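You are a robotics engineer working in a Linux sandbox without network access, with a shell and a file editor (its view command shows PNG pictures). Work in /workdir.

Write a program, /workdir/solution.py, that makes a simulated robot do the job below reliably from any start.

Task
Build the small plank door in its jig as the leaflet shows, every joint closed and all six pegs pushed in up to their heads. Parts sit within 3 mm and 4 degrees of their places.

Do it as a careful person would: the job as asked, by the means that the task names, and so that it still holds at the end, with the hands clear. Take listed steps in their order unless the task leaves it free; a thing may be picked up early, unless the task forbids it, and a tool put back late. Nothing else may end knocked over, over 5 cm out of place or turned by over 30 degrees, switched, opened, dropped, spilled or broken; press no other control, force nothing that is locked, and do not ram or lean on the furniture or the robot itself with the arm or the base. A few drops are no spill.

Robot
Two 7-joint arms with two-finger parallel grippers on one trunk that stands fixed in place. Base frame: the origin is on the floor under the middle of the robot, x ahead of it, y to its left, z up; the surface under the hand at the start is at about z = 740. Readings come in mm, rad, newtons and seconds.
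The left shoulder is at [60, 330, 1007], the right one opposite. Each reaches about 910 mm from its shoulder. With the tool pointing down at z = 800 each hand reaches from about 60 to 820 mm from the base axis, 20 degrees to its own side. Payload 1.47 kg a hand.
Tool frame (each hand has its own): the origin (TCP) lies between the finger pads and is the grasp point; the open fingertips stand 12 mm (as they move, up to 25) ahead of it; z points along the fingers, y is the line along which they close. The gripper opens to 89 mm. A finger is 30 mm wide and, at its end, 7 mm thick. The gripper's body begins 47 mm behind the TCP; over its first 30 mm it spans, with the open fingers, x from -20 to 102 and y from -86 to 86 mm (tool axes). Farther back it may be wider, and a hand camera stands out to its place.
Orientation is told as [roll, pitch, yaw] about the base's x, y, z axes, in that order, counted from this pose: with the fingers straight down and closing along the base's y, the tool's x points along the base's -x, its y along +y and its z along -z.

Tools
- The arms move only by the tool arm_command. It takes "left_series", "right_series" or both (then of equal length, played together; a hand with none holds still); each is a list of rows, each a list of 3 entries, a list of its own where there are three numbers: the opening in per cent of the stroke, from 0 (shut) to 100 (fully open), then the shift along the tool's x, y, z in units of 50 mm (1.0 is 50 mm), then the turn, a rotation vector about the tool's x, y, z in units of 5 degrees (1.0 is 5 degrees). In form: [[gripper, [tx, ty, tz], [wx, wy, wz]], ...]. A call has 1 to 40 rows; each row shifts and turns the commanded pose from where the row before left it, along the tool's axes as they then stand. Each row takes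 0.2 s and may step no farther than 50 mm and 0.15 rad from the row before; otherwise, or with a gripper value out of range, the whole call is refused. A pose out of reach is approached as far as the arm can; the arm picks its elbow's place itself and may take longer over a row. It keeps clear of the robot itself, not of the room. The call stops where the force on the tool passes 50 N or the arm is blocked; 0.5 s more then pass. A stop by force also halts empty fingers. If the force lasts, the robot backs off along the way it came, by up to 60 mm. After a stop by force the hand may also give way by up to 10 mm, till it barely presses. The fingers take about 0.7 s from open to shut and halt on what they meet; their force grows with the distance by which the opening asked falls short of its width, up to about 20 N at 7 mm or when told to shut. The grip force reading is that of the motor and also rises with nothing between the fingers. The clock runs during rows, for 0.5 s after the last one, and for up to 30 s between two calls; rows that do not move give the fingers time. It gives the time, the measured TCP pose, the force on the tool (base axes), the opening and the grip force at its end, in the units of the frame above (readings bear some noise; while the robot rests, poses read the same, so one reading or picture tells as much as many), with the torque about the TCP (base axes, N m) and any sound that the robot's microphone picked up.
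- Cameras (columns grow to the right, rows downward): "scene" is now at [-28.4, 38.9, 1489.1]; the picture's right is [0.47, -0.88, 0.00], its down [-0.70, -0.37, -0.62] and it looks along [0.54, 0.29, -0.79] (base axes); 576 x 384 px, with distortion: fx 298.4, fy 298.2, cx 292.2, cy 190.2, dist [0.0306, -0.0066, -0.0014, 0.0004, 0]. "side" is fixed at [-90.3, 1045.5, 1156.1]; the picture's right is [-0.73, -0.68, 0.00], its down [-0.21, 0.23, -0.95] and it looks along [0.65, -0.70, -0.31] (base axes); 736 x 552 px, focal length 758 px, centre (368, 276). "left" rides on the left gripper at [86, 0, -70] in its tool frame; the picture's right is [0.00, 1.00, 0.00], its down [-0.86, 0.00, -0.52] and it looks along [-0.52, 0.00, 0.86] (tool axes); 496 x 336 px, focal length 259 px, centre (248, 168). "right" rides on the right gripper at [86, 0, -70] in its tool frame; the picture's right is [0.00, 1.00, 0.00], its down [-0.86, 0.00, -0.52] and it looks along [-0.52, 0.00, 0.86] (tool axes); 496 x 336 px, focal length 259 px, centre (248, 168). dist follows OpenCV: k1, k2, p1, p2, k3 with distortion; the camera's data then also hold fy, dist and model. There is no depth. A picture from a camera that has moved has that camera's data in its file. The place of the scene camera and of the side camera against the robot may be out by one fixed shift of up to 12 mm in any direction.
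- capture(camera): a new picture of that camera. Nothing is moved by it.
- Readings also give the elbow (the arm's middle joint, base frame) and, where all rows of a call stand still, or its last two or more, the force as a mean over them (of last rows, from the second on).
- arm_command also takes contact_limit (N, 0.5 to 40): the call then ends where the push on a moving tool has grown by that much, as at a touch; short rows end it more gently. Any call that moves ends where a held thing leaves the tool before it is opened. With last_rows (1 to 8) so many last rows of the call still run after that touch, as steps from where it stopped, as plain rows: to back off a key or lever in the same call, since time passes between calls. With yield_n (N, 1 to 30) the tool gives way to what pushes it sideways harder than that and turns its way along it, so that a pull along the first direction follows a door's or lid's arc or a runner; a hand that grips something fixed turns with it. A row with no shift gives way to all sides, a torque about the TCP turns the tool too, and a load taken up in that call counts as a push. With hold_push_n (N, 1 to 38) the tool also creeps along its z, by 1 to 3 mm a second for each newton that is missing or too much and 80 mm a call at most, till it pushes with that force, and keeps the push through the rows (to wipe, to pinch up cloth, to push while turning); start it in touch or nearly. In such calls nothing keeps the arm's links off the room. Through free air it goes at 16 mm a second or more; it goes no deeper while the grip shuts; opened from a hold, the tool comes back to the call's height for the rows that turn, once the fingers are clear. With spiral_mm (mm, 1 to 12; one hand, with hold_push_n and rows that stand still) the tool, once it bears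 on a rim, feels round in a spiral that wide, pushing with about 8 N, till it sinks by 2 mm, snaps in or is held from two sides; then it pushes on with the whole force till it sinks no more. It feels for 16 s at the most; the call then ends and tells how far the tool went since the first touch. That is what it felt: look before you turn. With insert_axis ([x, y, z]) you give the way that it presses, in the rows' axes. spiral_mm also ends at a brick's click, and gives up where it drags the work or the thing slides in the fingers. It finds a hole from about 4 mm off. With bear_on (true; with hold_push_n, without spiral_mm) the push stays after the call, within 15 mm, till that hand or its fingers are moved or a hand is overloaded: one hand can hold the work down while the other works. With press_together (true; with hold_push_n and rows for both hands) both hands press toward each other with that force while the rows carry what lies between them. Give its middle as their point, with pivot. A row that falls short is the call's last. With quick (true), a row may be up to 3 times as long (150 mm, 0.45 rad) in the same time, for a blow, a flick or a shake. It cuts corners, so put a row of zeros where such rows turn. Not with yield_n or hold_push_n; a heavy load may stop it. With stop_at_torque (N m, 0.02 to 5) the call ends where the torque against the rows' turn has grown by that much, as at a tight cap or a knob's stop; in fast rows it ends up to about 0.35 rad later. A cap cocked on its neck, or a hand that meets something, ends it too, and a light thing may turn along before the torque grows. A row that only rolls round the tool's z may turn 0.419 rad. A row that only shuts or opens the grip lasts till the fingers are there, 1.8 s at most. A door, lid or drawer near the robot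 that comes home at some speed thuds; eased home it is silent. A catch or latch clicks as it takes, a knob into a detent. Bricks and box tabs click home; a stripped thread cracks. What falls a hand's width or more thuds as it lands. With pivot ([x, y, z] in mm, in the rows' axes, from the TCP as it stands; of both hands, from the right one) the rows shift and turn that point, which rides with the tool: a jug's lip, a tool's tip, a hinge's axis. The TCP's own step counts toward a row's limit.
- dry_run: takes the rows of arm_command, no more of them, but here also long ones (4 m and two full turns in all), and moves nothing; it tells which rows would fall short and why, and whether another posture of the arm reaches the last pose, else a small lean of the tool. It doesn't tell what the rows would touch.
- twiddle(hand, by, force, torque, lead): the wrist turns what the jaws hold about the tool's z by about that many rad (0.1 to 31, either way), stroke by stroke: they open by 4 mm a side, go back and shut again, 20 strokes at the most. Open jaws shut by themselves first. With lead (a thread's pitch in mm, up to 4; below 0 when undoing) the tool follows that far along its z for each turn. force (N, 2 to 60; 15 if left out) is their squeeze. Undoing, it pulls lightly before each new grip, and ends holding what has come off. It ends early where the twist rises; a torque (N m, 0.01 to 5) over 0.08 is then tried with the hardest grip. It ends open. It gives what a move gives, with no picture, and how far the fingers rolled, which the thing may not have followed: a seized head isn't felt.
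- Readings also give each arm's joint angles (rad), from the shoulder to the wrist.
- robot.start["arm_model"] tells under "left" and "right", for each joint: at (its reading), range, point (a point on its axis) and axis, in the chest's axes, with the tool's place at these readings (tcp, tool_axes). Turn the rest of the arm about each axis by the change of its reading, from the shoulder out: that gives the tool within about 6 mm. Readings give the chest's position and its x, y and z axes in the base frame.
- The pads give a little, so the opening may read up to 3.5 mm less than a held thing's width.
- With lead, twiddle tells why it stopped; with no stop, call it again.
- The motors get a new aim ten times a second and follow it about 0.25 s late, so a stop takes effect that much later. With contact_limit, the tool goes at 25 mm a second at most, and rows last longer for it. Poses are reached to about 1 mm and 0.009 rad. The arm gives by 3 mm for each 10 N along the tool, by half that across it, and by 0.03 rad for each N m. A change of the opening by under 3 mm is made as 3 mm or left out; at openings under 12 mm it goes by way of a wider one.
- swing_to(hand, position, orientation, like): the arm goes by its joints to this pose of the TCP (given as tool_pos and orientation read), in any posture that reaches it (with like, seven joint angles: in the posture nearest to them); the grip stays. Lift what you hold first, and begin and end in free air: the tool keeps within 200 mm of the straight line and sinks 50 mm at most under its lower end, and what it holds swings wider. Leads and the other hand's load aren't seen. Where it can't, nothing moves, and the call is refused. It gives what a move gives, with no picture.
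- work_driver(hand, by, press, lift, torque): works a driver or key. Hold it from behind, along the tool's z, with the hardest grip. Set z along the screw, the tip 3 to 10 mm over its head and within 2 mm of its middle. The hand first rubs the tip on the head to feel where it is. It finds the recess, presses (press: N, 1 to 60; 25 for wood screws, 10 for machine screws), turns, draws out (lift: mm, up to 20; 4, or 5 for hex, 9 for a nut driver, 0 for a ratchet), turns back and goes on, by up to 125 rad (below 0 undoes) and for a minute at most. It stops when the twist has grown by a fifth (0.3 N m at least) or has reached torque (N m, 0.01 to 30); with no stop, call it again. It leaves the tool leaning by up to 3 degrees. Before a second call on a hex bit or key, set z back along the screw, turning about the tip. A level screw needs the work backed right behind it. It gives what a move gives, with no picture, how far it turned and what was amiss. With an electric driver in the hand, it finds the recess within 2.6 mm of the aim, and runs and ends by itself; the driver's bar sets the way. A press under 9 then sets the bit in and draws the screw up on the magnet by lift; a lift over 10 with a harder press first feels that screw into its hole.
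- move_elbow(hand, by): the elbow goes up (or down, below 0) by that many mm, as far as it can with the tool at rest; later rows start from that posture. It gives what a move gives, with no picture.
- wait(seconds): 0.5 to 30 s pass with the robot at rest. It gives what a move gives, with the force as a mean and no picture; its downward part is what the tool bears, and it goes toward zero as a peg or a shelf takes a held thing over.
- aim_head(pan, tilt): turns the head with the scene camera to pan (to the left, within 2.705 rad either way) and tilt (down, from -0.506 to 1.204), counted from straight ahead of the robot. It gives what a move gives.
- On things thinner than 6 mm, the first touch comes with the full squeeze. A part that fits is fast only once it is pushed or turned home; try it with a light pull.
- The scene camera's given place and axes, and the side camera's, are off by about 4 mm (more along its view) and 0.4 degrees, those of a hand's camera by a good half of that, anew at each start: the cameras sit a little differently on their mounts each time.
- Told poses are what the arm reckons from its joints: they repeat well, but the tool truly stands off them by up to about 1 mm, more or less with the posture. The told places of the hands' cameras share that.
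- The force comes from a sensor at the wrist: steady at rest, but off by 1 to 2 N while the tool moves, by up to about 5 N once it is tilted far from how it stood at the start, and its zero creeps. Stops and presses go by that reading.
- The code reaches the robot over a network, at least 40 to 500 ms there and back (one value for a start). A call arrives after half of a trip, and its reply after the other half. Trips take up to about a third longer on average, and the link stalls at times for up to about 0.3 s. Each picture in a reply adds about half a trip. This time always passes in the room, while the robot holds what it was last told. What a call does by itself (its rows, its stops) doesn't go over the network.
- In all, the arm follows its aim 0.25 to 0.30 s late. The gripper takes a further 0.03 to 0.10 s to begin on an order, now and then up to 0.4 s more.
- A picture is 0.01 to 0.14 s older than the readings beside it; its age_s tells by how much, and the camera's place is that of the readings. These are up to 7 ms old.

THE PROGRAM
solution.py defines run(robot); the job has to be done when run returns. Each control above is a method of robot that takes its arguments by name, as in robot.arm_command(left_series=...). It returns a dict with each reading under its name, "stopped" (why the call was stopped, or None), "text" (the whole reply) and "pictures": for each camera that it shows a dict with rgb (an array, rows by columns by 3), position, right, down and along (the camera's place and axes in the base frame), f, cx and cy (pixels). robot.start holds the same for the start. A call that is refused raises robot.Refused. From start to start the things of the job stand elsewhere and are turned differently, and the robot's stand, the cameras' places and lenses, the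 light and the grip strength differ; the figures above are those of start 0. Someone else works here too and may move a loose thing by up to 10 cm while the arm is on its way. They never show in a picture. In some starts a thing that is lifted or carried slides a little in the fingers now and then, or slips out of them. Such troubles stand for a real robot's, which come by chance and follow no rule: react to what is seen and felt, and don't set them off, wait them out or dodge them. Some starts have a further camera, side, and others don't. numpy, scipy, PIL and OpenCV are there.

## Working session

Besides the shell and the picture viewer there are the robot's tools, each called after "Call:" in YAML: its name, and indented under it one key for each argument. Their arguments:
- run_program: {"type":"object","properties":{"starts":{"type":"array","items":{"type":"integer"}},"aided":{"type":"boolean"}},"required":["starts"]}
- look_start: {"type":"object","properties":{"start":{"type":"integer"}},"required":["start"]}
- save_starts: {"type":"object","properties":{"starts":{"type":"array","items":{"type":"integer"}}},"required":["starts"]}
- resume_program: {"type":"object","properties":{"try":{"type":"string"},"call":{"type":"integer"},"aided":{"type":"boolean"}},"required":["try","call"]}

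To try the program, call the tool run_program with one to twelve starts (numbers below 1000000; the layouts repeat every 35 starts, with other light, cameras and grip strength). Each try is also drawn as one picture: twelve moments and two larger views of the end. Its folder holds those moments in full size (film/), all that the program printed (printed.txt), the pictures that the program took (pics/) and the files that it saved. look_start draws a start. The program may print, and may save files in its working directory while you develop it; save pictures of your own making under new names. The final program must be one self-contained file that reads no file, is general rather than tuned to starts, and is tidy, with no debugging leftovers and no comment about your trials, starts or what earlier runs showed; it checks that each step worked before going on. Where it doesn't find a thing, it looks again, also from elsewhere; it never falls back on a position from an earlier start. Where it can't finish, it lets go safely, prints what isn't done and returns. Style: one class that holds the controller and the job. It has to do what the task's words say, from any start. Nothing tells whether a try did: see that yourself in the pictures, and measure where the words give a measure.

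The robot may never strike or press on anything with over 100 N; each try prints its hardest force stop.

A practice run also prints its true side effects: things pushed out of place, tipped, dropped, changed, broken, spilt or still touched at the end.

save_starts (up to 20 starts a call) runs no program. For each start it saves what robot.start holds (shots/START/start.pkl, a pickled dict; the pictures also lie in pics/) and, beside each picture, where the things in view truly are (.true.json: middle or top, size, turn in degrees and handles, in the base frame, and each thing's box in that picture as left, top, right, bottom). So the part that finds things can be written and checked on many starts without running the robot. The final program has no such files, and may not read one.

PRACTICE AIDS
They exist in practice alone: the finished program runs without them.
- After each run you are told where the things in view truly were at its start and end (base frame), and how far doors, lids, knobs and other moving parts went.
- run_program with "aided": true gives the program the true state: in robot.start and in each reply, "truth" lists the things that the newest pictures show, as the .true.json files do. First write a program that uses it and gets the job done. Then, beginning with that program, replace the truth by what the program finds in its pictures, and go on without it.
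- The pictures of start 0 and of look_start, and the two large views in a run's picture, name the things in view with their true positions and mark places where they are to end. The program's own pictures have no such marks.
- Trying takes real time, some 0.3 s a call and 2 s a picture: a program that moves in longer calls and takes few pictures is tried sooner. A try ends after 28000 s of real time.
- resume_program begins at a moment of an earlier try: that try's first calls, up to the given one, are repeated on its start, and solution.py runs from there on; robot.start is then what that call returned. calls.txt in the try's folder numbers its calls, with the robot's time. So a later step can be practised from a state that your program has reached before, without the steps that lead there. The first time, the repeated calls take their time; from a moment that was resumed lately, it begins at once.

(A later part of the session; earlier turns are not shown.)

```bash
cd /workdir/dev; cat p1.py p3.py p3b.py
```

```text
"""Builds the small plank door in its jig: stile, rails, boards, top stile, pegs.

Lengths are in mm, angles in rad, and poses are 4 x 4 matrices in the base frame. Each thing is
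modelled as it stands in the finished door: x through the door, y along the jig, z up.
"""
from bisect import bisect_left
from functools import lru_cache
from heapq import heappop, heappush
from itertools import combinations, permutations, product
from types import SimpleNamespace as Record

import cv2
import numpy as np
from scipy.spatial import ConvexHull, cKDTree
from scipy.spatial.transform import Rotation

X, Y, Z = np.eye(3)
norm = np.linalg.norm
FLIPS = [np.diag([x, y, x * y, 1.0]) for x in (1, -1) for y in (1, -1)]     # none, and half turns about x, y, z


# ---------------------------------------------------------------- poses

def shift(*offset):
    pose = np.eye(4)
    pose[:3, 3] = np.ravel(offset)
    return pose


def turn(vector):
    pose = np.eye(4)
    pose[:3, :3] = cv2.Rodrigues(np.asarray(vector, float))[0]
    return pose


def frame(x, y, z, origin):
    pose = np.eye(4)
    pose[:3] = np.column_stack([x, y, z, origin])
    return pose


def inverse(pose):
    return frame(*pose[:3, :3], -pose[:3, 3] @ pose[:3, :3])


def apply(pose, points):
    return np.asarray(points) @ pose[:3, :3].T + pose[:3, 3]


def unit(vector):
    return vector / np.maximum(norm(vector, axis=-1, keepdims=True), 1e-9)


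def offset(a, b):
    """Shift and turn that lead from pose a to pose b, in a's axes."""
    step = inverse(a) @ b
    return np.r_[step[:3, 3], Rotation.from_matrix(step[:3, :3]).as_rotvec()]


def nudge(pose, step):
    return pose @ shift(step[:3]) @ turn(step[3:])


def heading(vector):
    return np.arctan2(vector[1], vector[0])


def upright(pose):
    """The pose rolled about its x axis till its y axis is level."""
    y = unit(np.cross(Z, pose[:3, 0]) + 1e-3 * pose[:3, 1])
    return frame(pose[:3, 0], y, np.cross(pose[:3, 0], y), pose[:3, 3])


def placed(pose, origin):
    return frame(*pose[:3, :3].T, origin)


# ---------------------------------------------------------------- solids

def block(*spans):
    """Corners of a box; each span is (from, to), or a length centred on zero."""
    return np.array(list(product(*[s if np.ndim(s) else (-s / 2, s / 2) for s in spans])), float)


def depth_in(solid, points):
    """How far points, in the solid's axes, lie inside it; below zero outside."""
    x, y, z = ((solid.high - solid.low) / 2 - np.abs(points - (solid.high + solid.low) / 2)).T
    depth = np.minimum(np.minimum(x, y), z)
    near = depth > -15
    depth[near] = -(solid.normals @ points[near].T + solid.levels[:, None]).reshape(*solid.layout, -1).max(1).min(0)
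    return depth


def piece_faces(corners):
    equations = ConvexHull(corners).equations
    return equations[np.unique(equations.round(4) + 0.0, axis=0, return_index=True)[1]]


def piece_edges(corners, faces, spacing):
    """Rows of point, direction and the two face normals along the edges of a convex piece."""
    on_face = np.abs(corners @ faces[:, :3].T + faces[:, 3]) < 1e-4
    for i, j in combinations(range(len(faces)), 2):
        ends = corners[on_face[:, i] & on_face[:, j]]
        if len(ends) >= 2:
            direction = unit(np.cross(faces[i, :3], faces[j, :3]))
            a, b = ends[np.argsort(ends @ direction)[[0, -1]]]
            count = int(round(norm(b - a) ** 0.75 * 2 / spacing))
            for k in range(count):
                yield np.r_[a + (b - a) * (k + 0.5) / count, direction, faces[i, :3], faces[j, :3]]


def piece_skin(corners, faces, spacing):
    """Rows of point and normal spread over the faces of a convex piece."""
    for face in faces:
        u = unit(np.cross(face[:3], np.eye(3)[np.argmin(np.abs(face[:3]))]))
        axes = np.array([u, np.cross(face[:3], u)])
        flat = corners[np.abs(corners @ face[:3] + face[3]) < 1e-4] @ axes.T
        ticks = [np.linspace(a, b, 2 * max(1, round((b - a) / spacing)) + 1)[1::2]
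                 for a, b in zip(flat.min(0), flat.max(0))]
        points = np.stack(np.meshgrid(*ticks), -1).reshape(-1, 2) @ axes - face[:3] * face[3]
        points = points[(points @ faces[:, :3].T + faces[:, 3]).max(1) < 1e-3]
        yield np.c_[points, np.tile(face[:3], (len(points), 1))]


def make_solid(name, pieces, holes=(), spacing=4.0):
    """A union of convex pieces with its visible edges and skin; holes are rims on faces across x."""
    faces = [piece_faces(p) for p in pieces]
    most = max(map(len, faces))
    planes = np.vstack([f[np.arange(most) % len(f)] for f in faces])
    corners = np.vstack(pieces)
    solid = Record(name=name, pieces=pieces, normals=planes[:, :3], levels=planes[:, 3],
                   layout=(len(pieces), most), low=corners.min(0), high=corners.max(0))
    edges = np.array([e for p, f in zip(pieces, faces) for e in piece_edges(p, f, spacing)])
    across = np.cross(edges[:, 3:6], edges[:, 6:9])
    filled = np.mean([depth_in(solid, edges[:, :3] + 0.1 * (np.cos(a) * edges[:, 6:9] + np.sin(a) * across)) > 0
                      for a in (np.arange(24) + 0.5) * np.pi / 12], axis=0)
    edges = np.c_[edges, filled][(np.abs(filled - 0.5) > 0.03) & (filled < 0.9)]
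    rims = [np.r_[c + HOLE_RADIUS * (np.cos(a) * Y + np.sin(a) * Z), np.cos(a) * Z - np.sin(a) * Y,
                  np.sign(c[0]) * X, np.sign(c[0]) * X, 0.25]
            for c in holes for a in np.arange(10) * np.pi / 5]
    solid.edges = np.vstack([edges, *rims])
    skin = np.vstack([s for p, f in zip(pieces, faces) for s in piece_skin(p, f, 1.6 * spacing)])
    solid.skin = skin[depth_in(solid, skin[:, :3] + 0.1 * skin[:, 3:]) < 0]
    solid.inner = (solid.skin[:, :3] - 3 * solid.skin[:, 3:])[::3]
    solid.cloud = np.vstack([corners, edges[:, :3], solid.skin[:, :3]])
    return solid


def hides(solid, eye, points, slack=0.05):
    """Which of the sight lines from the eye to the points, all in the solid's axes, it cuts."""
    rays = points - eye
    rays[np.abs(rays) < 1e-9] = 1e-9
    a, b = (solid.low + slack - eye) / rays, (solid.high - slack - eye) / rays
    cut = np.maximum(np.minimum(a, b).max(1), 0) < np.minimum(np.maximum(a, b).min(1), 1)
    if cut.any():
        rate = (solid.normals @ rays[cut].T + 3e-10).reshape(*solid.layout, -1)
        at = -(solid.normals @ eye + solid.levels + slack).reshape(*solid.layout, 1) / rate
        enter = np.maximum(np.where(rate < 0, at, 0).max(1), 0)
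        cut[cut] = (enter < np.minimum(np.where(rate > 0, at, 1).min(1), 1)).any(0)
    return cut


# ---------------------------------------------------------------- the parts

SIDES = (-1, 1)
HOLE_RADIUS = 4.5
BOARD_SLOTS = [(x, 0, 41) for x in (-60, -20, 20, 60)]
PEG_SLOTS = [(-8, y, 27) for y in (-38, 0, 38)]
JOINTS = (-165.0, 0.0, 165.0)       # along a stile


HANDLES = {                         # where a part can be held: a box, the axis across which, and how unwelcome
    "stile": [(block(22, 400, 40), 0, 0), (block(22, 400, 40), 2, 0.5)],
    "end rail": [(block(22, 40, 120), 1, 0), (block(22, 40, 120), 0, 0.2), (block(7.8, 25.8, 196), 1, 0.5)],
    "middle rail": [(block(22, 50, 120), 1, 0), (block(22, 50, 120), 0, 0.2), (block(7.8, 35.8, 196), 1, 0.5)],
    "board": [(block(8, 130, 64), 0, 0), (block(6, 130, 66), 2, 0.5)],
    "peg": [(block((-22, -8), 12, 12), 1, 0)],
}


def stile_solid():
    pieces = [block((4.3 * s, 11 * s), 400, 40) for s in SIDES]
    pieces += [block(8.6, (178.3 * s, 200 * s), 40) for s in SIDES]
    pieces += [block(8.6, (18.3 * s, 151.7 * s), (-20, 13)) for s in SIDES]
    return make_solid("stile", pieces, [np.array([11.0 * s, y, -3]) for s in SIDES for y in JOINTS])


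def rail_solid(name, width, core):
    pieces = [block((4.6 * s, 11 * s), width, 120) for s in SIDES] + [block(9.2, core, 120)]
    pieces.append(np.r_[block(7.8, width - 14.2, 192), block(4.5, width - 18, 198)])
    return make_solid(name, pieces, [np.array([3.9 * s, 0, 83.0 * t]) for s in SIDES for t in SIDES])


def jig_solid():
    pieces = [block(84, 444, (0, 14)), block(23, 402, (14, 30))]
    pieces += [np.r_[block((11.5 * s, 28 * s), (63 * t, 113 * t), (14, 49)),
                     block((14.5 * s, 28 * s), (63 * t, 113 * t), (54, 54))] for s in SIDES for t in SIDES]
    pieces += [np.r_[block(32, (200.7 * t, 218 * t), (14, 47)), block(32, (203.7 * t, 218 * t), (52, 52))]
               for t in SIDES]
    return make_solid("jig", pieces)


def make_solids():
    rack = [block(156, 100, (0, 8))] + [block(np.clip((x - 15.2, x + 15.2), -75, 75), 90, (8, 24))
                                        for x in (-80, -40, 0, 40, 80)]
    solids = [
        stile_solid(), jig_solid(), rail_solid("end rail", 40, (-20, 13)), rail_solid("middle rail", 50, 36),
        make_solid("board", [np.r_[block(8, 129, 63), block(5, 132, 66)]]),
        make_solid("peg", [block((-22, -8), 12, 12), block((-8, 22), 7.6, 7.6)], spacing=2.5),
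        make_solid("peg block", [block(32, 116, (6, 42)), block(40, 116, (0, 6))]),
        make_solid("stand", [block(164, 72, (0, 6)), block(148, 56, (6, 46))]),
        make_solid("rack", rack),
        make_solid("full rack", rack + [block(8, 132, 66) + slot for slot in BOARD_SLOTS]),
        make_solid("leaflet", [np.r_[block((0, 190), 420, (0, 0)), block((148, 150), 420, (258, 258))]], spacing=6),
    ]
    for s in solids:
        s.fixed = s.name not in HANDLES
        s.wooden = {"leaflet": 0, "full rack": 0.7, "board": 0.5}.get(s.name, 1)
        s.boxes = s.pieces if s.fixed else [block(*zip(s.low, s.high))]
        s.doubts = {"stile": FLIPS[:2], "end rail": FLIPS[:2], "peg": FLIPS[::2]}.get(s.name, FLIPS[:1])
        if "rail" in s.name:
            s.boxes = [block(22, 2 * s.high[1], 120)]
        if s.name == "leaflet":
            s.boxes = [block((0, 190), 420, (0, 1))]
        s.grips = [grip for handle in HANDLES.get(s.name, ()) for grip in make_grips(s, *handle)]
    return {solid.name: solid for solid in solids}


def make_grips(solid, box, axis, price):
    """Holds on a box across one axis: for each way to turn the tool, its poses in the solid's axes and their faults."""
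    low, high = box.min(0), box.max(0)
    width, across = (high - low)[axis], np.roll(np.eye(3), -axis, axis=0)
    ticks = [np.linspace(a - 10, b + 10, 15) if b - a < 70 else np.linspace(a, b, 13) for a, b in zip(low, high)]
    ticks[axis] = [(low + high)[axis] / 2]
    tips = np.array(list(product(*ticks)))
    pad = np.array(list(product(np.arange(-14, 15, 2), [0], np.arange(-29, 0, 2))))
    weight = 7e-6 * sum(ConvexHull(piece).volume for piece in solid.pieces)
    for side, angle in product(SIDES, np.radians(np.arange(0, 360, 10))):
        ahead = np.cos(angle) * across[1] + np.sin(angle) * across[2]
        tool = frame(np.cross(side * across[0], ahead), side * across[0], ahead, np.zeros(3))
        spots = tips[:, None] + apply(tool, pad)
        touching = ((spots >= low) & (spots <= high)).all(2)
        count = touching.sum(1)
        middle = touching @ pad / np.maximum(count, 1)[:, None]
        radius = np.sqrt(np.abs(touching @ np.square(pad).sum(1) / np.maximum(count, 1) - np.square(middle).sum(1)) + 1)
        fault = price + 60 / np.maximum(count, 1) + weight * norm(tips + apply(tool, middle), axis=1) / (13 * radius)
        order = [i for i in np.argsort(fault) if count[i] >= 18 and fault[i] < 5]
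        yield Record(tool=tool, width=width, origins=tips[order] - fingertip(width) * ahead, faults=fault[order])


def fingertip(width):
    """How far the fingertips stand ahead of the TCP at this opening."""
    return np.interp(width, (0, 22, 40, 50, 62, 75, 89), (24.2, 25, 24, 22.8, 20.5, 17, 12))


@lru_cache(256)
def hand_boxes(width):
    """The gripper, its camera and the wrist as boxes (low and high corner) in tool axes."""
    tip, half = fingertip(width), width / 2
    finger = [((-15, half, tip - 18), (15, half + 7, tip)),
              ((-15, half, tip - 48), (15, half + 13, tip - 18)),
              ((-15, half - 4, tip - 58), (15, half + 28, tip - 45)),
              ((-12, half - 10, tip - 100), (12, min(half + 52, 87), tip - 55))]
    body = [((-26, -52, -90), (26, 52, -47)), ((-35, -50, -150), (35, 50, -90)),
            ((-57, -18, -119), (-30, 18, -83)), ((-46, -52, -290), (46, 52, -150)),
            ((72, -22, -102), (106, 22, -64)), ((30, -10, -128), (80, 10, -92))]
    return np.sort(np.r_[finger, np.multiply(finger, (1, -1, 1)), body], axis=1)


def hand_bottom(pose, width):
    return (hand_boxes(width) * pose[2, :3]).min(1).sum(1).min() + pose[2, 3]


def hand_room(pose, width, cloud, most=8):
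    """How far the hand keeps off the points, up to the most that matters."""
    low, high = hand_boxes(width).transpose(1, 2, 0)[..., None]
    x, y, z = local = pose[:3, :3].T @ cloud.T - (pose[:3, 3] @ pose[:3, :3])[:, None]
    near = (np.abs(x) < 15 + most) & (z < 25 + most) | (np.abs(x - 25) < 82 + most) & (z < most - 47)
    local = local[:, None, near & (np.abs(y) < 87 + most)]
    return np.maximum(low - local, local - high).max(0).min(initial=most)


# ---------------------------------------------------------------- the arm

def arm_frames(arm, angles):
    """Tool poses, joint points and joint axes for rows of joint angles."""
    rotation, origin = np.tile(np.eye(3), (len(angles), 1, 1)), np.zeros((len(angles), 3))
    points, axes = [], []
    for point, axis, cross, angle in zip(arm.points, arm.axes, arm.crosses, (angles - arm.at).T[..., None, None]):
        points.append(rotation @ point + origin)
        axes.append(rotation @ axis)
        rotation = rotation @ (np.eye(3) + np.sin(angle) * cross + (1 - np.cos(angle)) * (cross @ cross))
        origin = points[-1] - rotation @ point
    poses = np.tile(np.eye(4), (len(angles), 1, 1))
    poses[:, :3, :3], poses[:, :3, 3] = rotation, origin
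    return poses @ arm.tool, np.stack(points, 1), np.stack(axes, 1)


def arm_follow(arm, angles, goal, rounds):
    """Least joint motion toward a tool pose: the angles, what is still missing, and the Jacobians."""
    for left in range(rounds, -1, -1):
        poses, points, axes = arm_frames(arm, angles)
        spin = Rotation.from_matrix(goal[..., :3, :3] @ poses[:, :3, :3].transpose(0, 2, 1)).as_rotvec()
        error = np.c_[(goal[..., :3, 3] - poses[:, :3, 3]) / 400, spin]
        jacobian = np.concatenate([np.cross(axes, poses[:, None, :3, 3] - points) / 400, axes], 2)
        if left:
            square = jacobian.transpose(0, 2, 1) @ jacobian + 4e-4 * np.eye(6)
            step = (jacobian @ np.linalg.solve(square, error[..., None]))[..., 0]
            angles = angles + step / np.maximum(1, np.abs(step).max(1, keepdims=True) / 0.5)
    return Record(angles=angles, miss=400 * norm(error, axis=1), jacobian=jacobian, points=points)


def make_arm(start, hand):
    model, chest = start["arm_model"][hand], frame(*start["chest axes"], start["chest position"])
    axes = unit(np.array(model["axis"]) @ chest[:3, :3].T)
    return Record(at=np.array(model["at"]), limits=np.array(model["range"]).T, axes=axes,
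                  crosses=[np.cross(np.eye(3), a) for a in axes], points=apply(chest, model["point"]),
                  tool=chest @ frame(*model["tool_axes"], model["tcp"]))



DOWN = FLIPS[2]


def tool_pose(origin, angles):
    """The tool pointing down, turned by the last of the angles and then leaning by the first two."""
    return shift(origin) @ turn(angles * (X + Y)) @ turn(angles * Z) @ DOWN


def lean(a, b):
    """The shortest turn from direction a to direction b."""
    axis = np.cross(a, b)
    return unit(axis) * np.arctan2(norm(axis), a @ b)


def tool_angles(pose):
    tilt = lean(-Z, pose[:3, 2])
    return tilt + Z * heading(-(turn(-tilt) @ pose)[:3, 0])


def wrap(angle):
    return (angle + np.pi) % (2 * np.pi) - np.pi


def between(a, b, long_way=False, step=36):
    """Poses from a to b that are one row of a command apart."""
    first, change = tool_angles(a), tool_angles(b) - tool_angles(a)
    change[2] = wrap(change[2]) - long_way * np.copysign(2 * np.pi, wrap(change[2]))
    way = b[:3, 3] - a[:3, 3]
    count = 1 + int(max(norm(way) / step, norm(change) / 0.12))
    return [tool_pose(a[:3, 3] + way * k / count, first + change * k / count) for k in range(1, count + 1)]


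def stretch(arm, pose):
    """The least distance from shoulder to wrist with which the tool can have this pose."""
    x, y, z = ((arm.points[0] - pose[..., None, :3, 3]) @ pose[..., :3, :3])[..., 0, :].T
    return np.hypot(np.hypot(x, y) - 76, z + 247)
```

```bash
cd /workdir/dev; cat p2.py p2b.py
```

```text
# ---------------------------------------------------------------- pictures

MAP_SCALE = 25000
LENS = 0.544                        # the camera's lean toward the fingers
MOUNT = frame(Y, [-np.cos(LENS), 0, -np.sin(LENS)], [-np.sin(LENS), 0, np.cos(LENS)], [86, 0, -70])


def make_view(picture, tool, mount, width):
    """A hand camera's picture as maps of slopes, edge directions, the part free of the fingers, and wood."""
    rgb = cv2.GaussianBlur(picture["rgb"].astype(np.float32), (0, 0), 0.6)
    grey = rgb.mean(2)
    view = Record(pose=mount, tool=tool, focal=picture["f"], rgb=picture["rgb"], blinds=[],
                  centre=np.float32([picture["cx"], picture["cy"]]) - 0.5, size=grey.shape[::-1])
    free = np.ones(grey.shape, np.float32)
    for low, high in hand_boxes(width)[:8]:
        corners = block(*zip(np.maximum(low - 2, (-99, -99, -60)), high + 2))
        cv2.fillConvexPoly(free, cv2.convexHull(project(view, corners)[0].astype(np.int32)), 0)
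    warmth = cv2.GaussianBlur(np.log((rgb[..., 0] + 8) / (rgb[..., 2] + 8)), (0, 0), 0.8)
    lit = (grey > 0.7 * np.median(grey)) & (rgb.max(2) < 250) & (free > 0)
    cast = float(np.percentile(warmth[lit], 20)) if lit.any() else 0.0
    tint = cv2.GaussianBlur(rgb[..., 0] - float(np.exp(cast)) * rgb[..., 2], (0, 0), 0.5)
    level = cv2.GaussianBlur(grey, (0, 0), 3) + 20
    slopes = cv2.merge([cv2.Sobel(c, cv2.CV_32F, dx, 1 - dx, scale=1 / 8) for dx in (1, 0) for c in (grey, tint)])
    dx, dy = slopes[..., :2], slopes[..., 2:]
    weight = free / (np.square(slopes).sum(2) + (0.035 * level) ** 2)
    wood = np.maximum(np.clip((warmth - cast - 0.08) / 0.1 + 3 * np.maximum(grey / level - 1, 0), 0, 1), np.float32(0.8) * (rgb[..., 0] > 240))
    grain = cv2.merge([(dx * dx - dy * dy).sum(2) * weight, 2 * (dx * dy).sum(2) * weight, free, wood * free])
    view.slopes, view.level, view.grain = ((m * MAP_SCALE).astype(np.int16) for m in (slopes / 255, level / 255, grain))
    view.pose = tool @ mount
    return view


def project(view, points):
    """Pixels of points, and whether they lie in the picture."""
    pose = view.pose.astype(points.dtype)
    local = (points - pose[:3, 3]) @ pose[:3, :3]
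    pixels = local[..., :2] * (view.focal / np.maximum(local[..., 2:], 1)) + view.centre
    return pixels, (local[..., 2] > 25) & (np.abs(pixels[..., 0] - view.size[0] / 2) < view.size[0] / 2 - 4) & (
        np.abs(pixels[..., 1] - view.size[1] / 2) < view.size[1] / 2 - 4)


def sample(image, pixels):
    flat = pixels.reshape(-1, 2).astype(np.float32)
    grid = np.zeros((len(flat) // 512 + 1, 512, 2), np.float32)
    grid.reshape(-1, 2)[:len(flat)] = flat
    values = cv2.remap(image, grid, None, cv2.INTER_LINEAR).reshape(-1, *image.shape[2:])
    return values[:len(flat)].reshape(pixels.shape[:-1] + image.shape[2:]) / np.float32(MAP_SCALE)


def in_sight(view, points, things, own=None):
    pixels, seen = project(view, points)
    seen &= sample(view.grain, pixels)[:, 2] > 0.5
    for thing in [*view.blinds, *things, *([own] if own and all(t is not own for t in things) else [])]:
        if seen.any():
            back = inverse(thing.pose)
            seen[seen] = ~hides(thing.solid, apply(back, view.pose[:3, 3]), apply(back, points[seen]),
                                0.05 if thing is own else getattr(thing, "slack", 0.5))
    return seen


def visible_edges(view, thing, things):
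    """The thing's outline and sharp creases as far as the view shows them."""
    edges = thing.solid.edges
    sight = unit(apply(inverse(thing.pose), view.pose[:3, 3]) - edges[:, :3])
    a, b = (edges[:, 6:9] * sight).sum(1), (edges[:, 9:12] * sight).sum(1)
    hollow = edges[:, 12] > 0.65
    keep = hollow | ((np.maximum(a, b) > 0.12) & ((edges[:, 12] < 0.35) | (a * b < 0)))
    edges = edges[keep & (np.abs((edges[:, 3:6] * sight).sum(1)) < 0.95)]
    return edges[in_sight(view, apply(thing.pose, edges[:, :3]), things, thing)]


def match_edges(view, pose, edges, reach):
    """For each model edge point: how far the picture's edge lies beside it, and how that moves with the pose."""
    relative = inverse(view.pose) @ pose
    local, along = apply(relative, edges[:, :3]), edges[:, 3:6] @ relative[:3, :3].T
    depth = np.maximum(local[:, 2:], 1)
    ray = local[:, :2] / depth
    tangent = unit(along[:, :2] - ray * along[:, 2:])
    normal = tangent[:, ::-1] * (1, -1)
    pixels = ray * view.focal + view.centre
    steps = np.arange(-np.ceil(reach) - 1, np.ceil(reach) + 2)
    slopes = sample(view.slopes, pixels[:, None] + steps[:, None] * normal[:, None])
    across, lengthwise = (norm(slopes[..., :2] * d[:, None, :1] + slopes[..., 2:] * d[:, None, 1:], axis=2)
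                          for d in (normal, tangent))
    before, here, after = across[:, :-2], across[:, 1:-1], across[:, 2:]
    contrast = here / (sample(view.level, pixels)[:, None] + 0.004)
    peak = (here >= before) & (here > after) & (here > 1.8 * lengthwise[:, 1:-1]) & (contrast > 0.012)
    gap = steps[1:-1] + np.clip(0.5 * (after - before) / np.maximum(2 * here - before - after, 1e-8), -0.5, 0.5)
    strength = peak * contrast / (contrast + 0.03)
    best = np.arange(len(edges)), (strength * np.exp(-(gap / reach) ** 2)).argmax(1)
    pull = np.c_[normal, -(normal * ray).sum(1)] * view.focal / depth
    own_pull = pull @ relative[:3, :3]
    return Record(gap=gap[best], strength=strength[best], scale=view.focal / depth[:, 0],
                  by_thing=np.c_[own_pull, np.cross(edges[:, :3], own_pull)],
                  by_camera=-np.c_[pull, np.cross(local, pull)])


def match_weights(match, reach):
    return 0.5 * match.strength / (1 + (match.gap / (0.35 * reach)) ** 2) ** 2


def refine(thing, views, things, spread, reaches=(5, 3, 2, 1.5)):
    """Moves the thing's pose onto its edges in the views; spread is the doubt along and about its axes."""
    first, stiffness = thing.pose, 1 / np.square(np.maximum(spread, 1e-5))
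    for stage, reach in enumerate(reaches):
        if stage % 2 == 0:
            seen = [(v, e) for v in views for e in [visible_edges(v, thing, things)] if len(e) > 3]
        for _ in range(2):
            matrix, vector = np.diag(stiffness), stiffness * offset(thing.pose, first)
            for view, edges in seen:
                match = match_edges(view, thing.pose, edges, reach)
                weighted = match.by_thing.T * match_weights(match, reach)
                matrix += weighted @ match.by_thing
                vector += weighted @ match.gap
            thing.pose = nudge(thing.pose, np.linalg.solve(matrix, vector))
    return thing


def calibrate(mount, views, things, reaches=(4, 3, 3, 2, 2, 1.5, 1.5)):
    """Fits the camera's seat on the hand together with the poses of things seen from many sides."""
    stiffness = np.tile((0.02, 0.02, 0.02, 100, 100, 100), len(things) + 1)
    seen = [(v, i, e) for v in views for i, t in enumerate(things) for e in [visible_edges(v, t, things)] if len(e) > 3]
    for reach in reaches:
        matrix, vector = np.diag(stiffness), np.zeros(len(stiffness))
        for view, i, edges in seen:
            match = match_edges(view, things[i].pose, edges, reach)
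            jacobian, index = np.c_[match.by_camera, match.by_thing], np.r_[0:6, 6 * i + 6:6 * i + 12]
            weighted = jacobian.T * match_weights(match, reach)
            matrix[np.ix_(index, index)] += weighted @ jacobian
            vector[index] += weighted @ match.gap
        steps = np.linalg.solve(matrix, vector).reshape(-1, 6)
        mount = nudge(mount, steps[0])
        for thing, step in zip(things, steps[1:]):
            thing.pose = nudge(thing.pose, step)
        for view in views:
            view.pose = view.tool @ mount
    return mount


# ---------------------------------------------------------------- finding things

def picture_lines(view):
    """Straight edges in a picture, as pairs of pixels."""
    if not hasattr(view, "lines"):
        red, blue = (view.rgb[..., c].astype(np.float32) for c in (0, 2))
        detector, lines = cv2.createLineSegmentDetector(), []
        for layer in (1.8 * red - 0.9 * blue, blue):
            found = detector.detect(np.clip(layer * 135 / max(np.median(layer), 30), 0, 255).astype(np.uint8))[0]
            lines += [] if found is None else list(found.reshape(-1, 2, 2))
        view.lines = distinct_lines(np.array(lines, float).reshape(-1, 2, 2), 22, 3)[0]
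    return view.lines


def distinct_lines(lines, shortest, tolerance):
    """Drops short lines and repeats of earlier ones; gives the rest and how often each came."""
    lines = lines[norm(lines[:, 1] - lines[:, 0], axis=1) > shortest]
    flat = lines.reshape(-1, 2 * lines.shape[2])
    tree = cKDTree(np.r_[flat, lines[:, ::-1].reshape(flat.shape)])
    counts, taken = np.zeros(len(lines), int), np.zeros(len(lines), bool)
    for i, near in enumerate(tree.query_ball_point(flat, tolerance * 1.4)):
        if not taken[i]:
            counts[i] = len(near)
            taken[np.array(near) % len(lines)] = True
    return lines[counts > 0], counts[counts > 0]


def space_lines(views, lowest, highest):
    """Lifts each picture's lines to the heights at which the other views show an edge as well."""
    share, levels, result = np.linspace(0.06, 0.94, 7), 100, []
    first, last = (g.ravel() for g in np.meshgrid(*[np.arange(levels)] * 2))
    slanted = np.rint(first[:, None] + (last - first)[:, None] * share).astype(int) + levels * np.arange(len(share))
    for view in views:
        eye, lines = view.pose[:3, 3], picture_lines(view)
        rays = np.concatenate([(lines - view.centre) / view.focal, np.ones((len(lines), 2, 1))], 2) @ view.pose[:3, :3].T
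        rays /= np.maximum(-rays[..., 2:], 1e-3)
        rays = rays[(norm(rays, axis=2).max(1) < 2) & in_sight(view, eye + rays.mean(1) * (eye[2] - lowest), [])]
        drops = 1 / np.linspace(1 / (eye[2] - lowest), 1 / max(eye[2] - highest, 0.45 * (eye[2] - lowest)), levels)
        along = rays[:, 1] - rays[:, 0]
        spots = ((rays[:, :1] + along[:, None] * share[:, None])[:, :, None] * drops[:, None]).astype(np.float32)
        votes, voters = np.zeros(spots.shape[:-1], np.float32), np.zeros(spots.shape[:-1], np.float32)
        for other in sorted(views, key=lambda v: norm(v.pose[:3, 3] - eye))[1:9]:
            pixels, inside = project(other, eye + spots)
            normal = unit(pixels[:, -1:] - pixels[:, :1])[..., ::-1].astype(np.float32) * np.float32((1, -1))
            grain = sample(other.grain, pixels)
            double = normal[..., 0] ** 2 - normal[..., 1] ** 2, 2 * normal[..., 0] * normal[..., 1]
            votes += inside * np.maximum(grain[..., 0] * double[0] + grain[..., 1] * double[1], 0)
            voters += inside * grain[..., 2]
        support = (votes / (voters + 1.5)).reshape(len(rays), len(share) * levels)
        totals = sum(support[:, column] for column in slanted.T) / len(share)
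        for ray, total in zip(rays, totals):
            best = total.argmax()
            if total[best] > 0.2:
                result.append((total[best], eye + ray * drops[[first[best], last[best]], None]))
    result.sort(key=lambda r: -r[0])
    return distinct_lines(np.array([r[1] for r in result]).reshape(-1, 2, 3), 20, 3)[0]


def woodiness(views, points):
    """Share of the views that show wood where these points would be."""
    total = np.zeros(points.shape[:-1] + (2,), np.float32)
    for view in views:
        pixels, inside = project(view, points)
        total += inside[..., None] * sample(view.grain, pixels)[..., 2:]
    return (total[..., 1] + 0.35) / (total[..., 0] + 0.5)


def guesses(solid, lines, table):
    """Poses that lay a long edge of the solid on one of the lines and leave it near the table."""
    lines = np.r_[lines, lines[:, ::-1]]
    lengths, along = norm(lines[:, 1] - lines[:, 0], axis=1), unit(lines[:, 1] - lines[:, 0])
    side = unit(np.cross(Z, along))
    bases = np.tile(np.eye(4), (len(lines), 1, 1))
    bases[:, :3] = np.stack([along, side, np.cross(along, side), lines[:, 0]], 2)
    rolls = np.array([turn(X * a) for a in np.radians(np.arange(0, 360, 90 if solid.fixed else 10))])
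    poses = [np.empty((0, 4, 4))]
    for box, (x, y), flip in product(solid.boxes, permutations(np.eye(3), 2), FLIPS if solid.fixed else FLIPS[:1]):
        spin = frame(x, y, np.cross(x, y), np.zeros(3)) @ flip
        corners = apply(spin, box)
        length = np.ptp(corners[:, 0])
        if length > 0.45 * np.ptp(box, axis=0).max() or length > 80:
            fitting = bases[(lengths < length + 8) & (lengths > 0.3 * length)]
            poses.append((fitting[:, None] @ (rolls @ shift(-corners.min(0)) @ spin)).reshape(-1, 4, 4))
    poses = np.concatenate(poses)
    lowest = (poses[:, 2, :3] @ np.vstack(solid.pieces).T).min(1) + poses[:, 2, 3] - table
    if not solid.fixed:
        return poses[(lowest > -7) & (lowest < 90)]
    poses = poses[(poses[:, 2, 2] > 0.995) & (np.abs(poses[:, 2, 3] - table) < 7)]
    return np.array([shift(*p[:2, 3], table) @ turn(Z * heading(p[:, 0])) for p in poses]).reshape(-1, 4, 4)


def rough_scores(solid, poses, views):
    """For many poses: how well the solid's main edges follow edges in the views."""
    edges = solid.edges[solid.edges[:, 12] < 0.4]
    edges = edges[np.linspace(0, len(edges) - 1, 70).astype(int)].astype(np.float32)
    spins, origins = poses[:, :3, :3].transpose(0, 2, 1).astype(np.float32), poses[:, None, :3, 3].astype(np.float32)
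    points, along = edges[:, :3] @ spins + origins, edges[:, 3:6] @ spins
    votes, voters = np.zeros(len(poses)), np.zeros(len(poses))
    for view in views:
        near = np.flatnonzero(project(view, origins[:, 0])[1])
        sight = (view.pose[:3, 3] - origins[near]) @ poses[near, :3, :3] - edges[:, :3]
        facing = np.maximum((sight * edges[:, 6:9]).sum(2), (sight * edges[:, 9:12]).sum(2)) > 0
        pixels, inside = project(view, points[near])
        tangent = unit(project(view, points[near] + along[near])[0] - pixels)
        grain = sample(view.grain, pixels) * (facing & inside)[..., None]
        votes[near] += np.maximum(grain[..., 0] * (tangent[..., 1] ** 2 - tangent[..., 0] ** 2)
                                  - 2 * grain[..., 1] * tangent[..., 0] * tangent[..., 1], 0).sum(1)
        voters[near] += grain[..., 2].sum(1)
    return votes / (voters + 40)


def support(thing, views, things):
    """How well the views bear out that the thing is where its pose says, from 0 to 1."""
    hits, count, wood, area = 0, 0, 0, 0
    for view in views:
        edges = visible_edges(view, thing, things)
        if len(edges) > 3:
            match = match_edges(view, thing.pose, edges, 1.5)
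            hits += (np.minimum(2 * match.strength, 1) * np.exp(-(match.gap / 1.2) ** 2)).sum()
            count += len(edges)
            pixels, inside = project(view, apply(thing.pose, thing.solid.inner))
            free, woody = sample(view.grain, pixels[inside])[:, 2:].sum(0)
            wood, area = wood + woody, area + free
    return hits / (count + 10) * min(1.1 * (wood + 1) / (area * thing.solid.wooden + 1), 1) ** 3


def depth_among(things, points):
    """How far points lie inside any of the things; below zero outside."""
    depths = [depth_in(t.solid, apply(inverse(t.pose), points.reshape(-1, 3))) for t in things]
    return np.max([np.full(points.size // 3, -1e3), *depths], axis=0).reshape(points.shape[:-1])


def overlap(thing, things):
    """The share of the thing that would reach into the others."""
    return (depth_among([t for t in things if t is not thing], apply(thing.pose, thing.solid.inner)) > 0).mean()


def spread_of(solid):
    return np.array((6, 6, 0.3, 0.001, 0.001, 0.05) if solid.fixed else (6, 6, 6, 0.1, 0.1, 0.1))


def best_fit(solid, poses, views, things, spread, reaches=(4, 2.5, 1.5)):
    """Refines each of the poses; gives the support and pose of the best."""
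    fits = [refine(Record(solid=solid, pose=pose), views, things, spread, reaches) for pose in poses]
    rated = [(support(fit, views, things) * (overlap(fit, things) < 0.04), fit.pose) for fit in fits]
    return max(rated, key=lambda r: r[0], default=(0, None))


def find(solid, lines, views, things, table):
    """The support and pose of the best place for one more thing of this kind among the known ones."""
    spots = lines[:, :1] + (lines[:, 1:] - lines[:, :1]) * np.linspace(0.1, 0.9, 5)[:, None]
    fresh = (woodiness(views, spots).mean(1) >= 0.3 * solid.wooden) & (depth_among(things, spots).min(1) < -1)
    poses = guesses(solid, lines[fresh], table)
    for count, least in ((8, 0.7), (48, 0.85)):
        probes = solid.inner[np.linspace(0, len(solid.inner) - 1, count).astype(int)]
        probes = probes @ poses[:, :3, :3].transpose(0, 2, 1) + poses[:, None, :3, 3]
        keep = woodiness(views, probes.astype(np.float32)).mean(1) >= least * solid.wooden
        poses = poses[keep][(depth_among(things, probes[keep]) > 0).sum(1) < 3]
    scores, starts = rough_scores(solid, poses, views), []
    corners = block(*zip(solid.low, solid.high)) @ poses[:, :3, :3].transpose(0, 2, 1) + poses[:, None, :3, 3]
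    marks = np.sort(corners @ turn((0.3, 0.3, 0.3))[:3, :3], axis=1).reshape(-1, 24)
    while len(starts) < 12 and (scores > 0).any():
        starts.append(poses[scores.argmax()])
        scores[np.abs(marks - marks[scores.argmax()]).max(1) < 8] = 0
    score, pose = best_fit(solid, starts, views, things, spread_of(solid))
    return best_fit(solid, [pose @ f for f in solid.doubts], views, things, spread_of(solid)) if score else (0, None)
```

```bash
cd /workdir/dev; sed -n 1,330p p4.py
```

```text
# ---------------------------------------------------------------- the job

TABLE = 740.0
REACH = 628.0                       # from shoulder to wrist
OPEN = 88.8
FINE = np.array((0.7, 0.7, 0.7, 0.008, 0.008, 0.008))       # the doubt about a pose that was seen well
PROBES = np.array([(0, 0), (2, 0), (-2, 0), (0, 2), (0, -2), (2.5, 2.5), (-2.5, 2.5), (-2.5, -2.5), (2.5, -2.5)])


def pick_pose(part):
    """The part's pose once the fingers have squared it; a peg turns freely."""
    return upright(part.pose) if part.solid.name == "peg" else part.pose


class DoorBuilder:
    """Moves the arms, keeps track of the things on the bench and puts the door together."""

    def __init__(self, robot):
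        self.robot, self.solids = robot, make_solids()
        self.hands = [Record(name=name, arm=make_arm(robot.start, name), mount=MOUNT, opening=OPEN)
                      for name in ("left", "right")]
        self.hand, self.held, self.grip = self.hands[0], None, None
        self.things, self.lost, self.table, self.jig = [], [], TABLE, None
        self.read(robot.start)
        for hand in self.hands:
            hand.aim = hand.pose

    # ------------------------------------------------------------ moving

    def read(self, reply):
        for hand in self.hands:
            hand.pose = shift(reply[hand.name + "_tool_pos"])
            hand.pose[:3, :3] = Rotation.from_euler("xyz", reply[hand.name + "_orientation"]).as_matrix()
            hand.pose = hand.pose @ DOWN
            hand.force, hand.torque, hand.angles = (
                np.array(reply[hand.name + key]) for key in ("_wrist_force", "_wrist_torque", "_joint angles"))
            hand.width = reply[hand.name + "_grip_width"]
        if self.held:
            self.held.pose = self.hand.pose @ self.grip

    def follow(self, path, **options):
        """Sends the hand along the poses; tells whether nothing stopped it."""
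        hand = self.hand
        for first in range(0, len(path), 38):
            poses = [hand.aim, *path[first:first + 38]]
            steps = [offset(a, b) for a, b in zip(poses, poses[1:])] + [np.zeros(6)] * (first + 38 >= len(path))
            rows = [[100 * hand.opening / OPEN, list(s[:3] / 50), list(np.degrees(s[3:]) / 5)] for s in steps]
            reply = self.robot.arm_command(**{hand.name + "_series": rows}, **options)
            self.read(reply)
            hand.aim = poses[-1]
            miss = offset(hand.pose, hand.aim)
            LOG("   move", hand.aim[:3, 3], "miss", miss * (1, 1, 1, 57, 57, 57), "F", hand.force, hand.torque, hand.width, options or "", reply["stopped"] or "")
            if reply["stopped"] or norm(miss[:3]) > 6 or norm(miss[3:]) > 0.06:
                hand.aim = hand.pose
                return False
        return True

    def feel(self, goal, force, step=4.5):
        """Goes slowly toward the goal till it meets that force; tells whether it got there."""
        return self.follow(between(self.hand.aim, goal, step=step), contact_limit=force)

    def open_to(self, width):
        self.hand.opening = width
        self.follow([self.hand.aim] * 2)

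    def obstacles(self, ignored=None, spot=None, radius=260):
        """Points on everything but the held and the ignored thing; given a spot, those over and around it."""
        cloud = np.vstack([np.zeros((1, 3))] + [apply(t.pose, t.solid.cloud) for t in self.things
                                                if t is not ignored and t is not self.held])
        if spot is not None:
            cloud = cloud[(norm((cloud - spot)[:, :2], axis=1) < radius + cloud[:, 2] - spot[2]) & (cloud[:, 2] > spot[2] - 130)]
        return cloud

    def clearance(self, pose, width, cloud, load=None, most=30):
        """Room between the hand, with its load of solid and grip, and the table or the points."""
        floor = self.table if self.jig else self.table + 265
        room = min(hand_bottom(pose, width) - floor, hand_room(pose, width, cloud, most))
        if load:
            solid, grip = load
            room = min(room, -depth_in(solid, apply(inverse(pose @ grip), cloud)).max(),
                       apply(pose @ grip, solid.cloud)[:, 2].min() - floor)
        return room

    def route(self, start, goal, width, cloud, load=None, long_way=False):
        """The lowest path from start to goal that passes over everything."""
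        for rise in (0, 40, 80, 130, 190, 260):
            top = max(start[2, 3], goal[2, 3]) + rise
            corners = []
            for pose in (start, goal):
                corner, inward = shift(Z * (top - pose[2, 3])) @ pose, unit((self.hand.arm.points[0] - pose[:3, 3]) * (X + Y))
                for _ in range(int(top - pose[2, 3]) // 20):
                    corner = shift(inward * 10 * (stretch(self.hand.arm, corner) > REACH - 15)) @ corner
                corners.append(corner)
            across = between(*corners, long_way)
            if all(self.clearance(pose, width, cloud, load) > 22 for pose in across):
                up, down = between(start, corners[0]), between(corners[1], goal)
                if all(self.clearance(pose, width, cloud, load) > 5 for pose in up[1:] + down):
                    return up + up[-1:] + across + across[-1:] + down
        return None

    def rehearse(self, angles, path, cloud):
        """For rows of joint angles: the ease with which the arm follows the path, below 0 where it can't."""
        arm, tree = self.hand.arm, cKDTree(np.r_[cloud[:1], cloud[cloud[:, 2] > self.table + 60]])
        ease, alive = np.ones(len(angles)), np.arange(len(angles))
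        for pose in path:
            state = arm_follow(arm, angles, pose, 3)
            elbow, wrist = state.points[:, 3], state.points[:, 5]
            forearm = wrist + (elbow - wrist) * np.linspace(0, 0.8, 5)[:, None, None]
            ease[alive] = np.min([
                ease[alive], (2 - state.miss) / 1.5, (2.65 - state.angles[:, 3]) / 0.2,
                (np.minimum(state.angles - arm.limits[0], arm.limits[1] - state.angles).min(1) - 0.08) / 0.3,
                (np.linalg.svd(state.jacobian, compute_uv=False)[:, -1] - 0.04) / 0.1,
                (norm(elbow[:, :2], axis=1) - 225) / 40, (elbow[:, 2] - self.table - 150) / 80,
                (np.minimum(tree.query(forearm, distance_upper_bound=100)[0].min(0), wrist[:, 2] - self.table - 30) - 68) / 25,
            ], axis=0)
            angles, alive = state.angles[ease[alive] > 0], alive[ease[alive] > 0]
            if not len(alive):
                break
        return ease

    def hub(self, pose):
        """A pose high in free air on the way to this one, where the arm can change its posture."""
        shoulder = self.hand.arm.points[0] * (X + Y)
        return placed(pose, shoulder + 400 * unit(pose[:3, 3] * (X + Y) - shoulder) + 200 * pose[:3, 2] * (X + Y) + Z * (self.table + 390))

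    def posture_for(self, goal, onward, width, cloud, load=None):
        """The best joint angles at the goal's hub for getting there and going on, their ease, and the way."""
        hub, arm = self.hub(goal), self.hand.arm
        way = self.route(hub, goal, width, cloud, load)
        if way is None:
            return None, -1, None
        ahead = -heading(hub[:3, 3] - arm.points[0])
        seeds = [(ahead + 0.9 * swivel, 0.2 + 0.4 * abs(swivel), -swivel, 1.8, twist, 1.0, roll)
                 for swivel in np.linspace(-1.6, 1.6, 9) for twist in (-1.6, 0, 1.6) for roll in (-1.6, 1.6)]
        angles = wrap(arm_follow(arm, np.array(seeds), hub, 20).angles)
        ease = self.rehearse(angles, [hub, *way, *onward], cloud)
        best = (ease - 0.03 * norm(angles - self.hand.angles, axis=1) + (ease > 0)).argmax()
        return angles[best], ease[best], way

    def travel(self, goal, onward=(), width=None):
        """Goes to the goal in a posture that also suits the path onward; tells whether there is such a way."""
        hand, cloud, load = self.hand, self.obstacles(), self.load()
        width = hand.width if load or width is None else width
        enough, ease, way = 0.05 if load else 0.7 if onward else 0.3, -1, None
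        for long_way in (False, True):
            if ease < enough:
                path = self.route(hand.aim, goal, max(width, hand.width), cloud, load, long_way)
                if path and (trial := self.rehearse(hand.angles[None], [*path, *onward], cloud)[0]) > ease:
                    ease, way = trial, path
        if ease < enough:
            angles, trial, path = self.posture_for(goal, onward, width, cloud, load)
            if trial > max(ease + 0.1, 0):
                ease, way = trial * self.swing(self.hub(goal), angles), path
        if ease > 0:
            hand.opening = hand.opening if load else width
            if not self.follow(way):
                raise RuntimeError("the arm didn't get to its goal")
        return ease > 0

    def load(self):
        return self.held and (self.held.solid, self.grip)

    def swing(self, pose, angles):
        """Changes the arm's posture high above the bench, by way of a plain one if need be."""
        hand = self.hand
        way = self.route(hand.aim, self.hub(hand.aim), hand.width, self.obstacles(), self.load())
        self.follow(way or between(hand.aim, shift(0, 0, 60) @ hand.aim))
        if hand.pose[2, 3] < self.table + 330:
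            raise RuntimeError("the arm didn't get up into free air")
        plain = np.array([-heading(pose[:3, 3] - hand.arm.points[0]), -0.25, 0, 1.7, 0, 1.65, 0])
        for stops in ([(pose, angles)], [(arm_frames(hand.arm, plain[None])[0][0], plain), (pose, angles)]):
            try:
                for stop, like in stops:
                    orientation = Rotation.from_matrix((stop @ DOWN)[:3, :3]).as_euler("xyz")
                    self.read(self.robot.swing_to(hand=hand.name, position=list(stop[:3, 3]),
                                                  orientation=list(orientation), like=list(like)))
                    hand.aim = stop if norm(offset(hand.pose, stop)) < 3 else hand.pose
                    LOG("   swing", like, hand.angles)
                return np.abs(hand.angles - angles).max() < 0.5
            except self.robot.Refused as e:
                LOG("   REFUSED", hand.angles, like, e)
        return False

    def park(self):
        """Takes the hand up and out to its own side."""
        side = np.sign(self.hand.arm.points[0, 1])
        self.travel(tool_pose([280, 520 * side, self.table + 370], Z * 0.9 * side))

    def switch_to(self, hand):
        if hand is not self.hand:
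            self.park()
            self.hand = hand

    # ------------------------------------------------------------ looking

    def snap(self):
        hand = self.hand
        picture = self.robot.capture(camera=hand.name)["pictures"][hand.name]
        view = make_view(picture, hand.pose, hand.mount, hand.width)
        KEEP(self, picture)
        return view

    def look(self, target, slant, height, yaw=None):
        """Views the target from the given height, slanting from straight down as near as the arm allows."""
        hand, cloud = self.hand, self.obstacles()
        sight = unit(hand.mount[:3, :3] @ (0, -0.18, 1))
        outward = unit((target - hand.arm.points[0]) * (X + Y))
        yaw = tool_angles(hand.aim)[2] if yaw is None else yaw
        choices = sorted(product(np.arange(0, 1.3, 0.1), np.linspace(-3, 3, 13)), key=lambda c: c[0] + 0.12 * abs(c[1]))
        for extra, spin in choices:
            direction = unit(np.array([*slant, -1]) + extra * outward)
            pose = tool_pose((0, 0, 0), Z * (yaw + spin))
            pose = turn(lean(pose[:3, :3] @ sight, direction)) @ pose
            pose = shift(target + height * direction / direction[2] - (pose @ hand.mount)[:3, 3]) @ pose
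            if 300 < stretch(hand.arm, pose) < REACH - 20 and pose[2, 2] < -0.5 and (
                    self.clearance(pose, OPEN, cloud) > 25 and self.travel(pose, width=OPEN)):
                return [self.snap()]
        return []

    def sweep(self, rows, columns):
        """Views of a grid of spots on the bench, each from another side than its neighbours."""
        views = []
        for i, x in enumerate(rows):
            for j, y in enumerate(columns[::(-1) ** i]):
                slant = (0.1 * i + 0.22 * (-1) ** j, 0.25 * (-1) ** i)
                views += self.look(np.array([x, y, self.table]), slant, 410, (-0.9, -1.8, -3.1, -3.6)[i % 4])
        return views

    def discover(self, names, views):
        """Adds things of these kinds as far as the views show them; gives the kinds still missing."""
        lines, missing = space_lines(views, self.table - 8, self.table + 180), []
        for name in names:
            usable = lines if name != "leaflet" else lines[(lines - self.things[0].pose[:3, 3] > (60, -300, -99)).all((1, 2))]
            score, pose = find(self.solids[name], usable, views, self.things, self.table)
            LOG("  find", name, "%.2f" % score, None if pose is None else pose[:3, 3])
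            if score > (0.25 if self.solids[name].fixed else 0.5):
                self.add(name, pose @ FLIPS[3] if self.solids[name].fixed and pose[0, 0] < 0 else pose)
            else:
                missing.append(name)
        return missing

    def add(self, name, pose):
        self.things.append(Record(solid=self.solids[name], pose=pose, place=None))

    def all_of(self, name):
        return [t for t in self.things if t.solid.name == name]

    def survey(self):
        """Finds the fixtures and the parts, and fits the camera's seat to them."""
        hand = self.hand
        views = self.sweep((370, 530, 690, 850), (-60, 150, 360, 570, 780))
        self.discover(["jig", "stand", "peg block", "peg block"], views)
        hand.mount = calibrate(hand.mount, views, self.things)
        self.things = []
        missing = self.discover(["jig", "stand", "full rack", "peg block", "peg block", "leaflet", "stile", "stile",
                                 "middle rail", "end rail", "end rail"], views)
        hand.mount = calibrate(hand.mount, views, [t for t in self.things if t.solid.wooden])
        LOG("missing", missing, "mount", offset(MOUNT, hand.mount) * (1, 1, 1, 1e3, 1e3, 1e3))
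        SAVE(self, "things.pkl")
        self.unpack()
        self.lost = [(name, self.jig.pose[:3, 3]) for name in missing]

    def unpack(self):
        self.jig = self.all_of("jig")[0]
        self.jig.pose = shift(self.jig.pose[:3, 3]) @ turn(Z * heading(self.jig.pose[:, 0]))
        self.table = self.jig.pose[2, 3]
        for rack in self.all_of("full rack"):
            rack.solid = self.solids["rack"]
            for slot in BOARD_SLOTS:
                self.add("board", rack.pose @ shift(slot))
        for holder, slot in product(self.all_of("peg block"), PEG_SLOTS):
            self.add("peg", holder.pose @ shift(slot))

    def track(self, thing, views, spread=None, doubts=FLIPS[:1]):
        """Brings the thing's pose up to date; tells whether the views still show it there."""
        spread = spread_of(thing.solid) if spread is None else np.asarray(spread)
        others = [t for t in self.things if t is not thing]
        seen = sum(len(visible_edges(view, thing, others)) for view in views)
        if seen < 20:
            LOG("  track", thing.solid.name, "unseen", seen)
            return True
        enough = 0.5 * seen / (seen + 10)
        fits = [best_fit(thing.solid, [thing.pose @ d], views, others, spread, (6, 4, 2.5, 1.5)) for d in doubts]
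        if max(f[0] for f in fits) < 1.2 * enough:
            steps = np.random.default_rng(0).normal(size=(24, 6)) * spread
            fits.append(best_fit(thing.solid, [nudge(thing.pose, s) for s in steps], views, others, spread, (12, 8, 4, 2.5, 1.5)))
        score, pose = max(fits, key=lambda f: f[0])
        LOG("  track", thing.solid.name, seen, np.array([f[0] for f in fits]), pose[:3, 3], offset(thing.pose, pose) * (1, 1, 1, 57, 57, 57))
        if score > enough:
            thing.pose = pose
        return score > enough

    def review(self, views, spot, radius):
        """Tracks the loose things near a spot, and notes those that are gone."""
        for thing in [t for t in self.things if not t.solid.fixed and not t.place and t is not self.held]:
            if norm(apply(thing.pose, thing.solid.cloud) - spot, axis=1).min() < radius:
                doubts = [turn(X * a) for a in (0, -0.5, 0.5)] if thing.solid.name == "peg" else thing.solid.doubts
                if not self.track(thing, views, doubts=doubts):
                    self.forget(thing)

    def forget(self, thing):
        self.things = [t for t in self.things if t is not thing]
        self.lost.append((thing.solid.name, thing.pose[:3, 3]))
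        if thing.place:
            thing.place.part = None

    def examine(self, part):
        """Looks closely at a part from both of its sides."""
        spot, length = part.pose[:3, 3], part.pose[:3, np.argmax(part.solid.high)]
        side = unit(np.cross(Z, length) + 0.05 * part.pose[:3, 1])[:2]
        ahead = 0.45 * length[:2] * (part.solid.name == "peg")
        views = [view for s in SIDES for view in self.look(spot, ahead + 0.5 * s * side, 150 + 0.7 * part.solid.high.max())]
        self.review(views, spot, 20 + part.solid.high.max() * 1.2)
        return views

    def search(self):
        """Looks for what is lost, first near where it was and then all over the bench."""
        for wide in (False, True):
            for name, spot in list(self.lost):
                ring = [np.array([np.cos(a), np.sin(a), 0]) for a in np.arange(5) * 1.257 + 0.3]
                x, y, _ = self.jig.pose[:3, 3]
                views = self.sweep(x + np.array([-190, -60, 70, 180]), y + np.arange(-330, 600, 180)) if wide else [
                    view for r in ring for view in self.look(np.r_[spot[:2], self.table] + 40 * r, -0.3 * r[:2], 310)]
                missing = self.discover([name], views)
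                self.lost = [entry for entry in self.lost if entry[1] is not spot or missing]

    # ------------------------------------------------------------ planning

    def leaflet(self):
        """The places in the door, step by step."""
```

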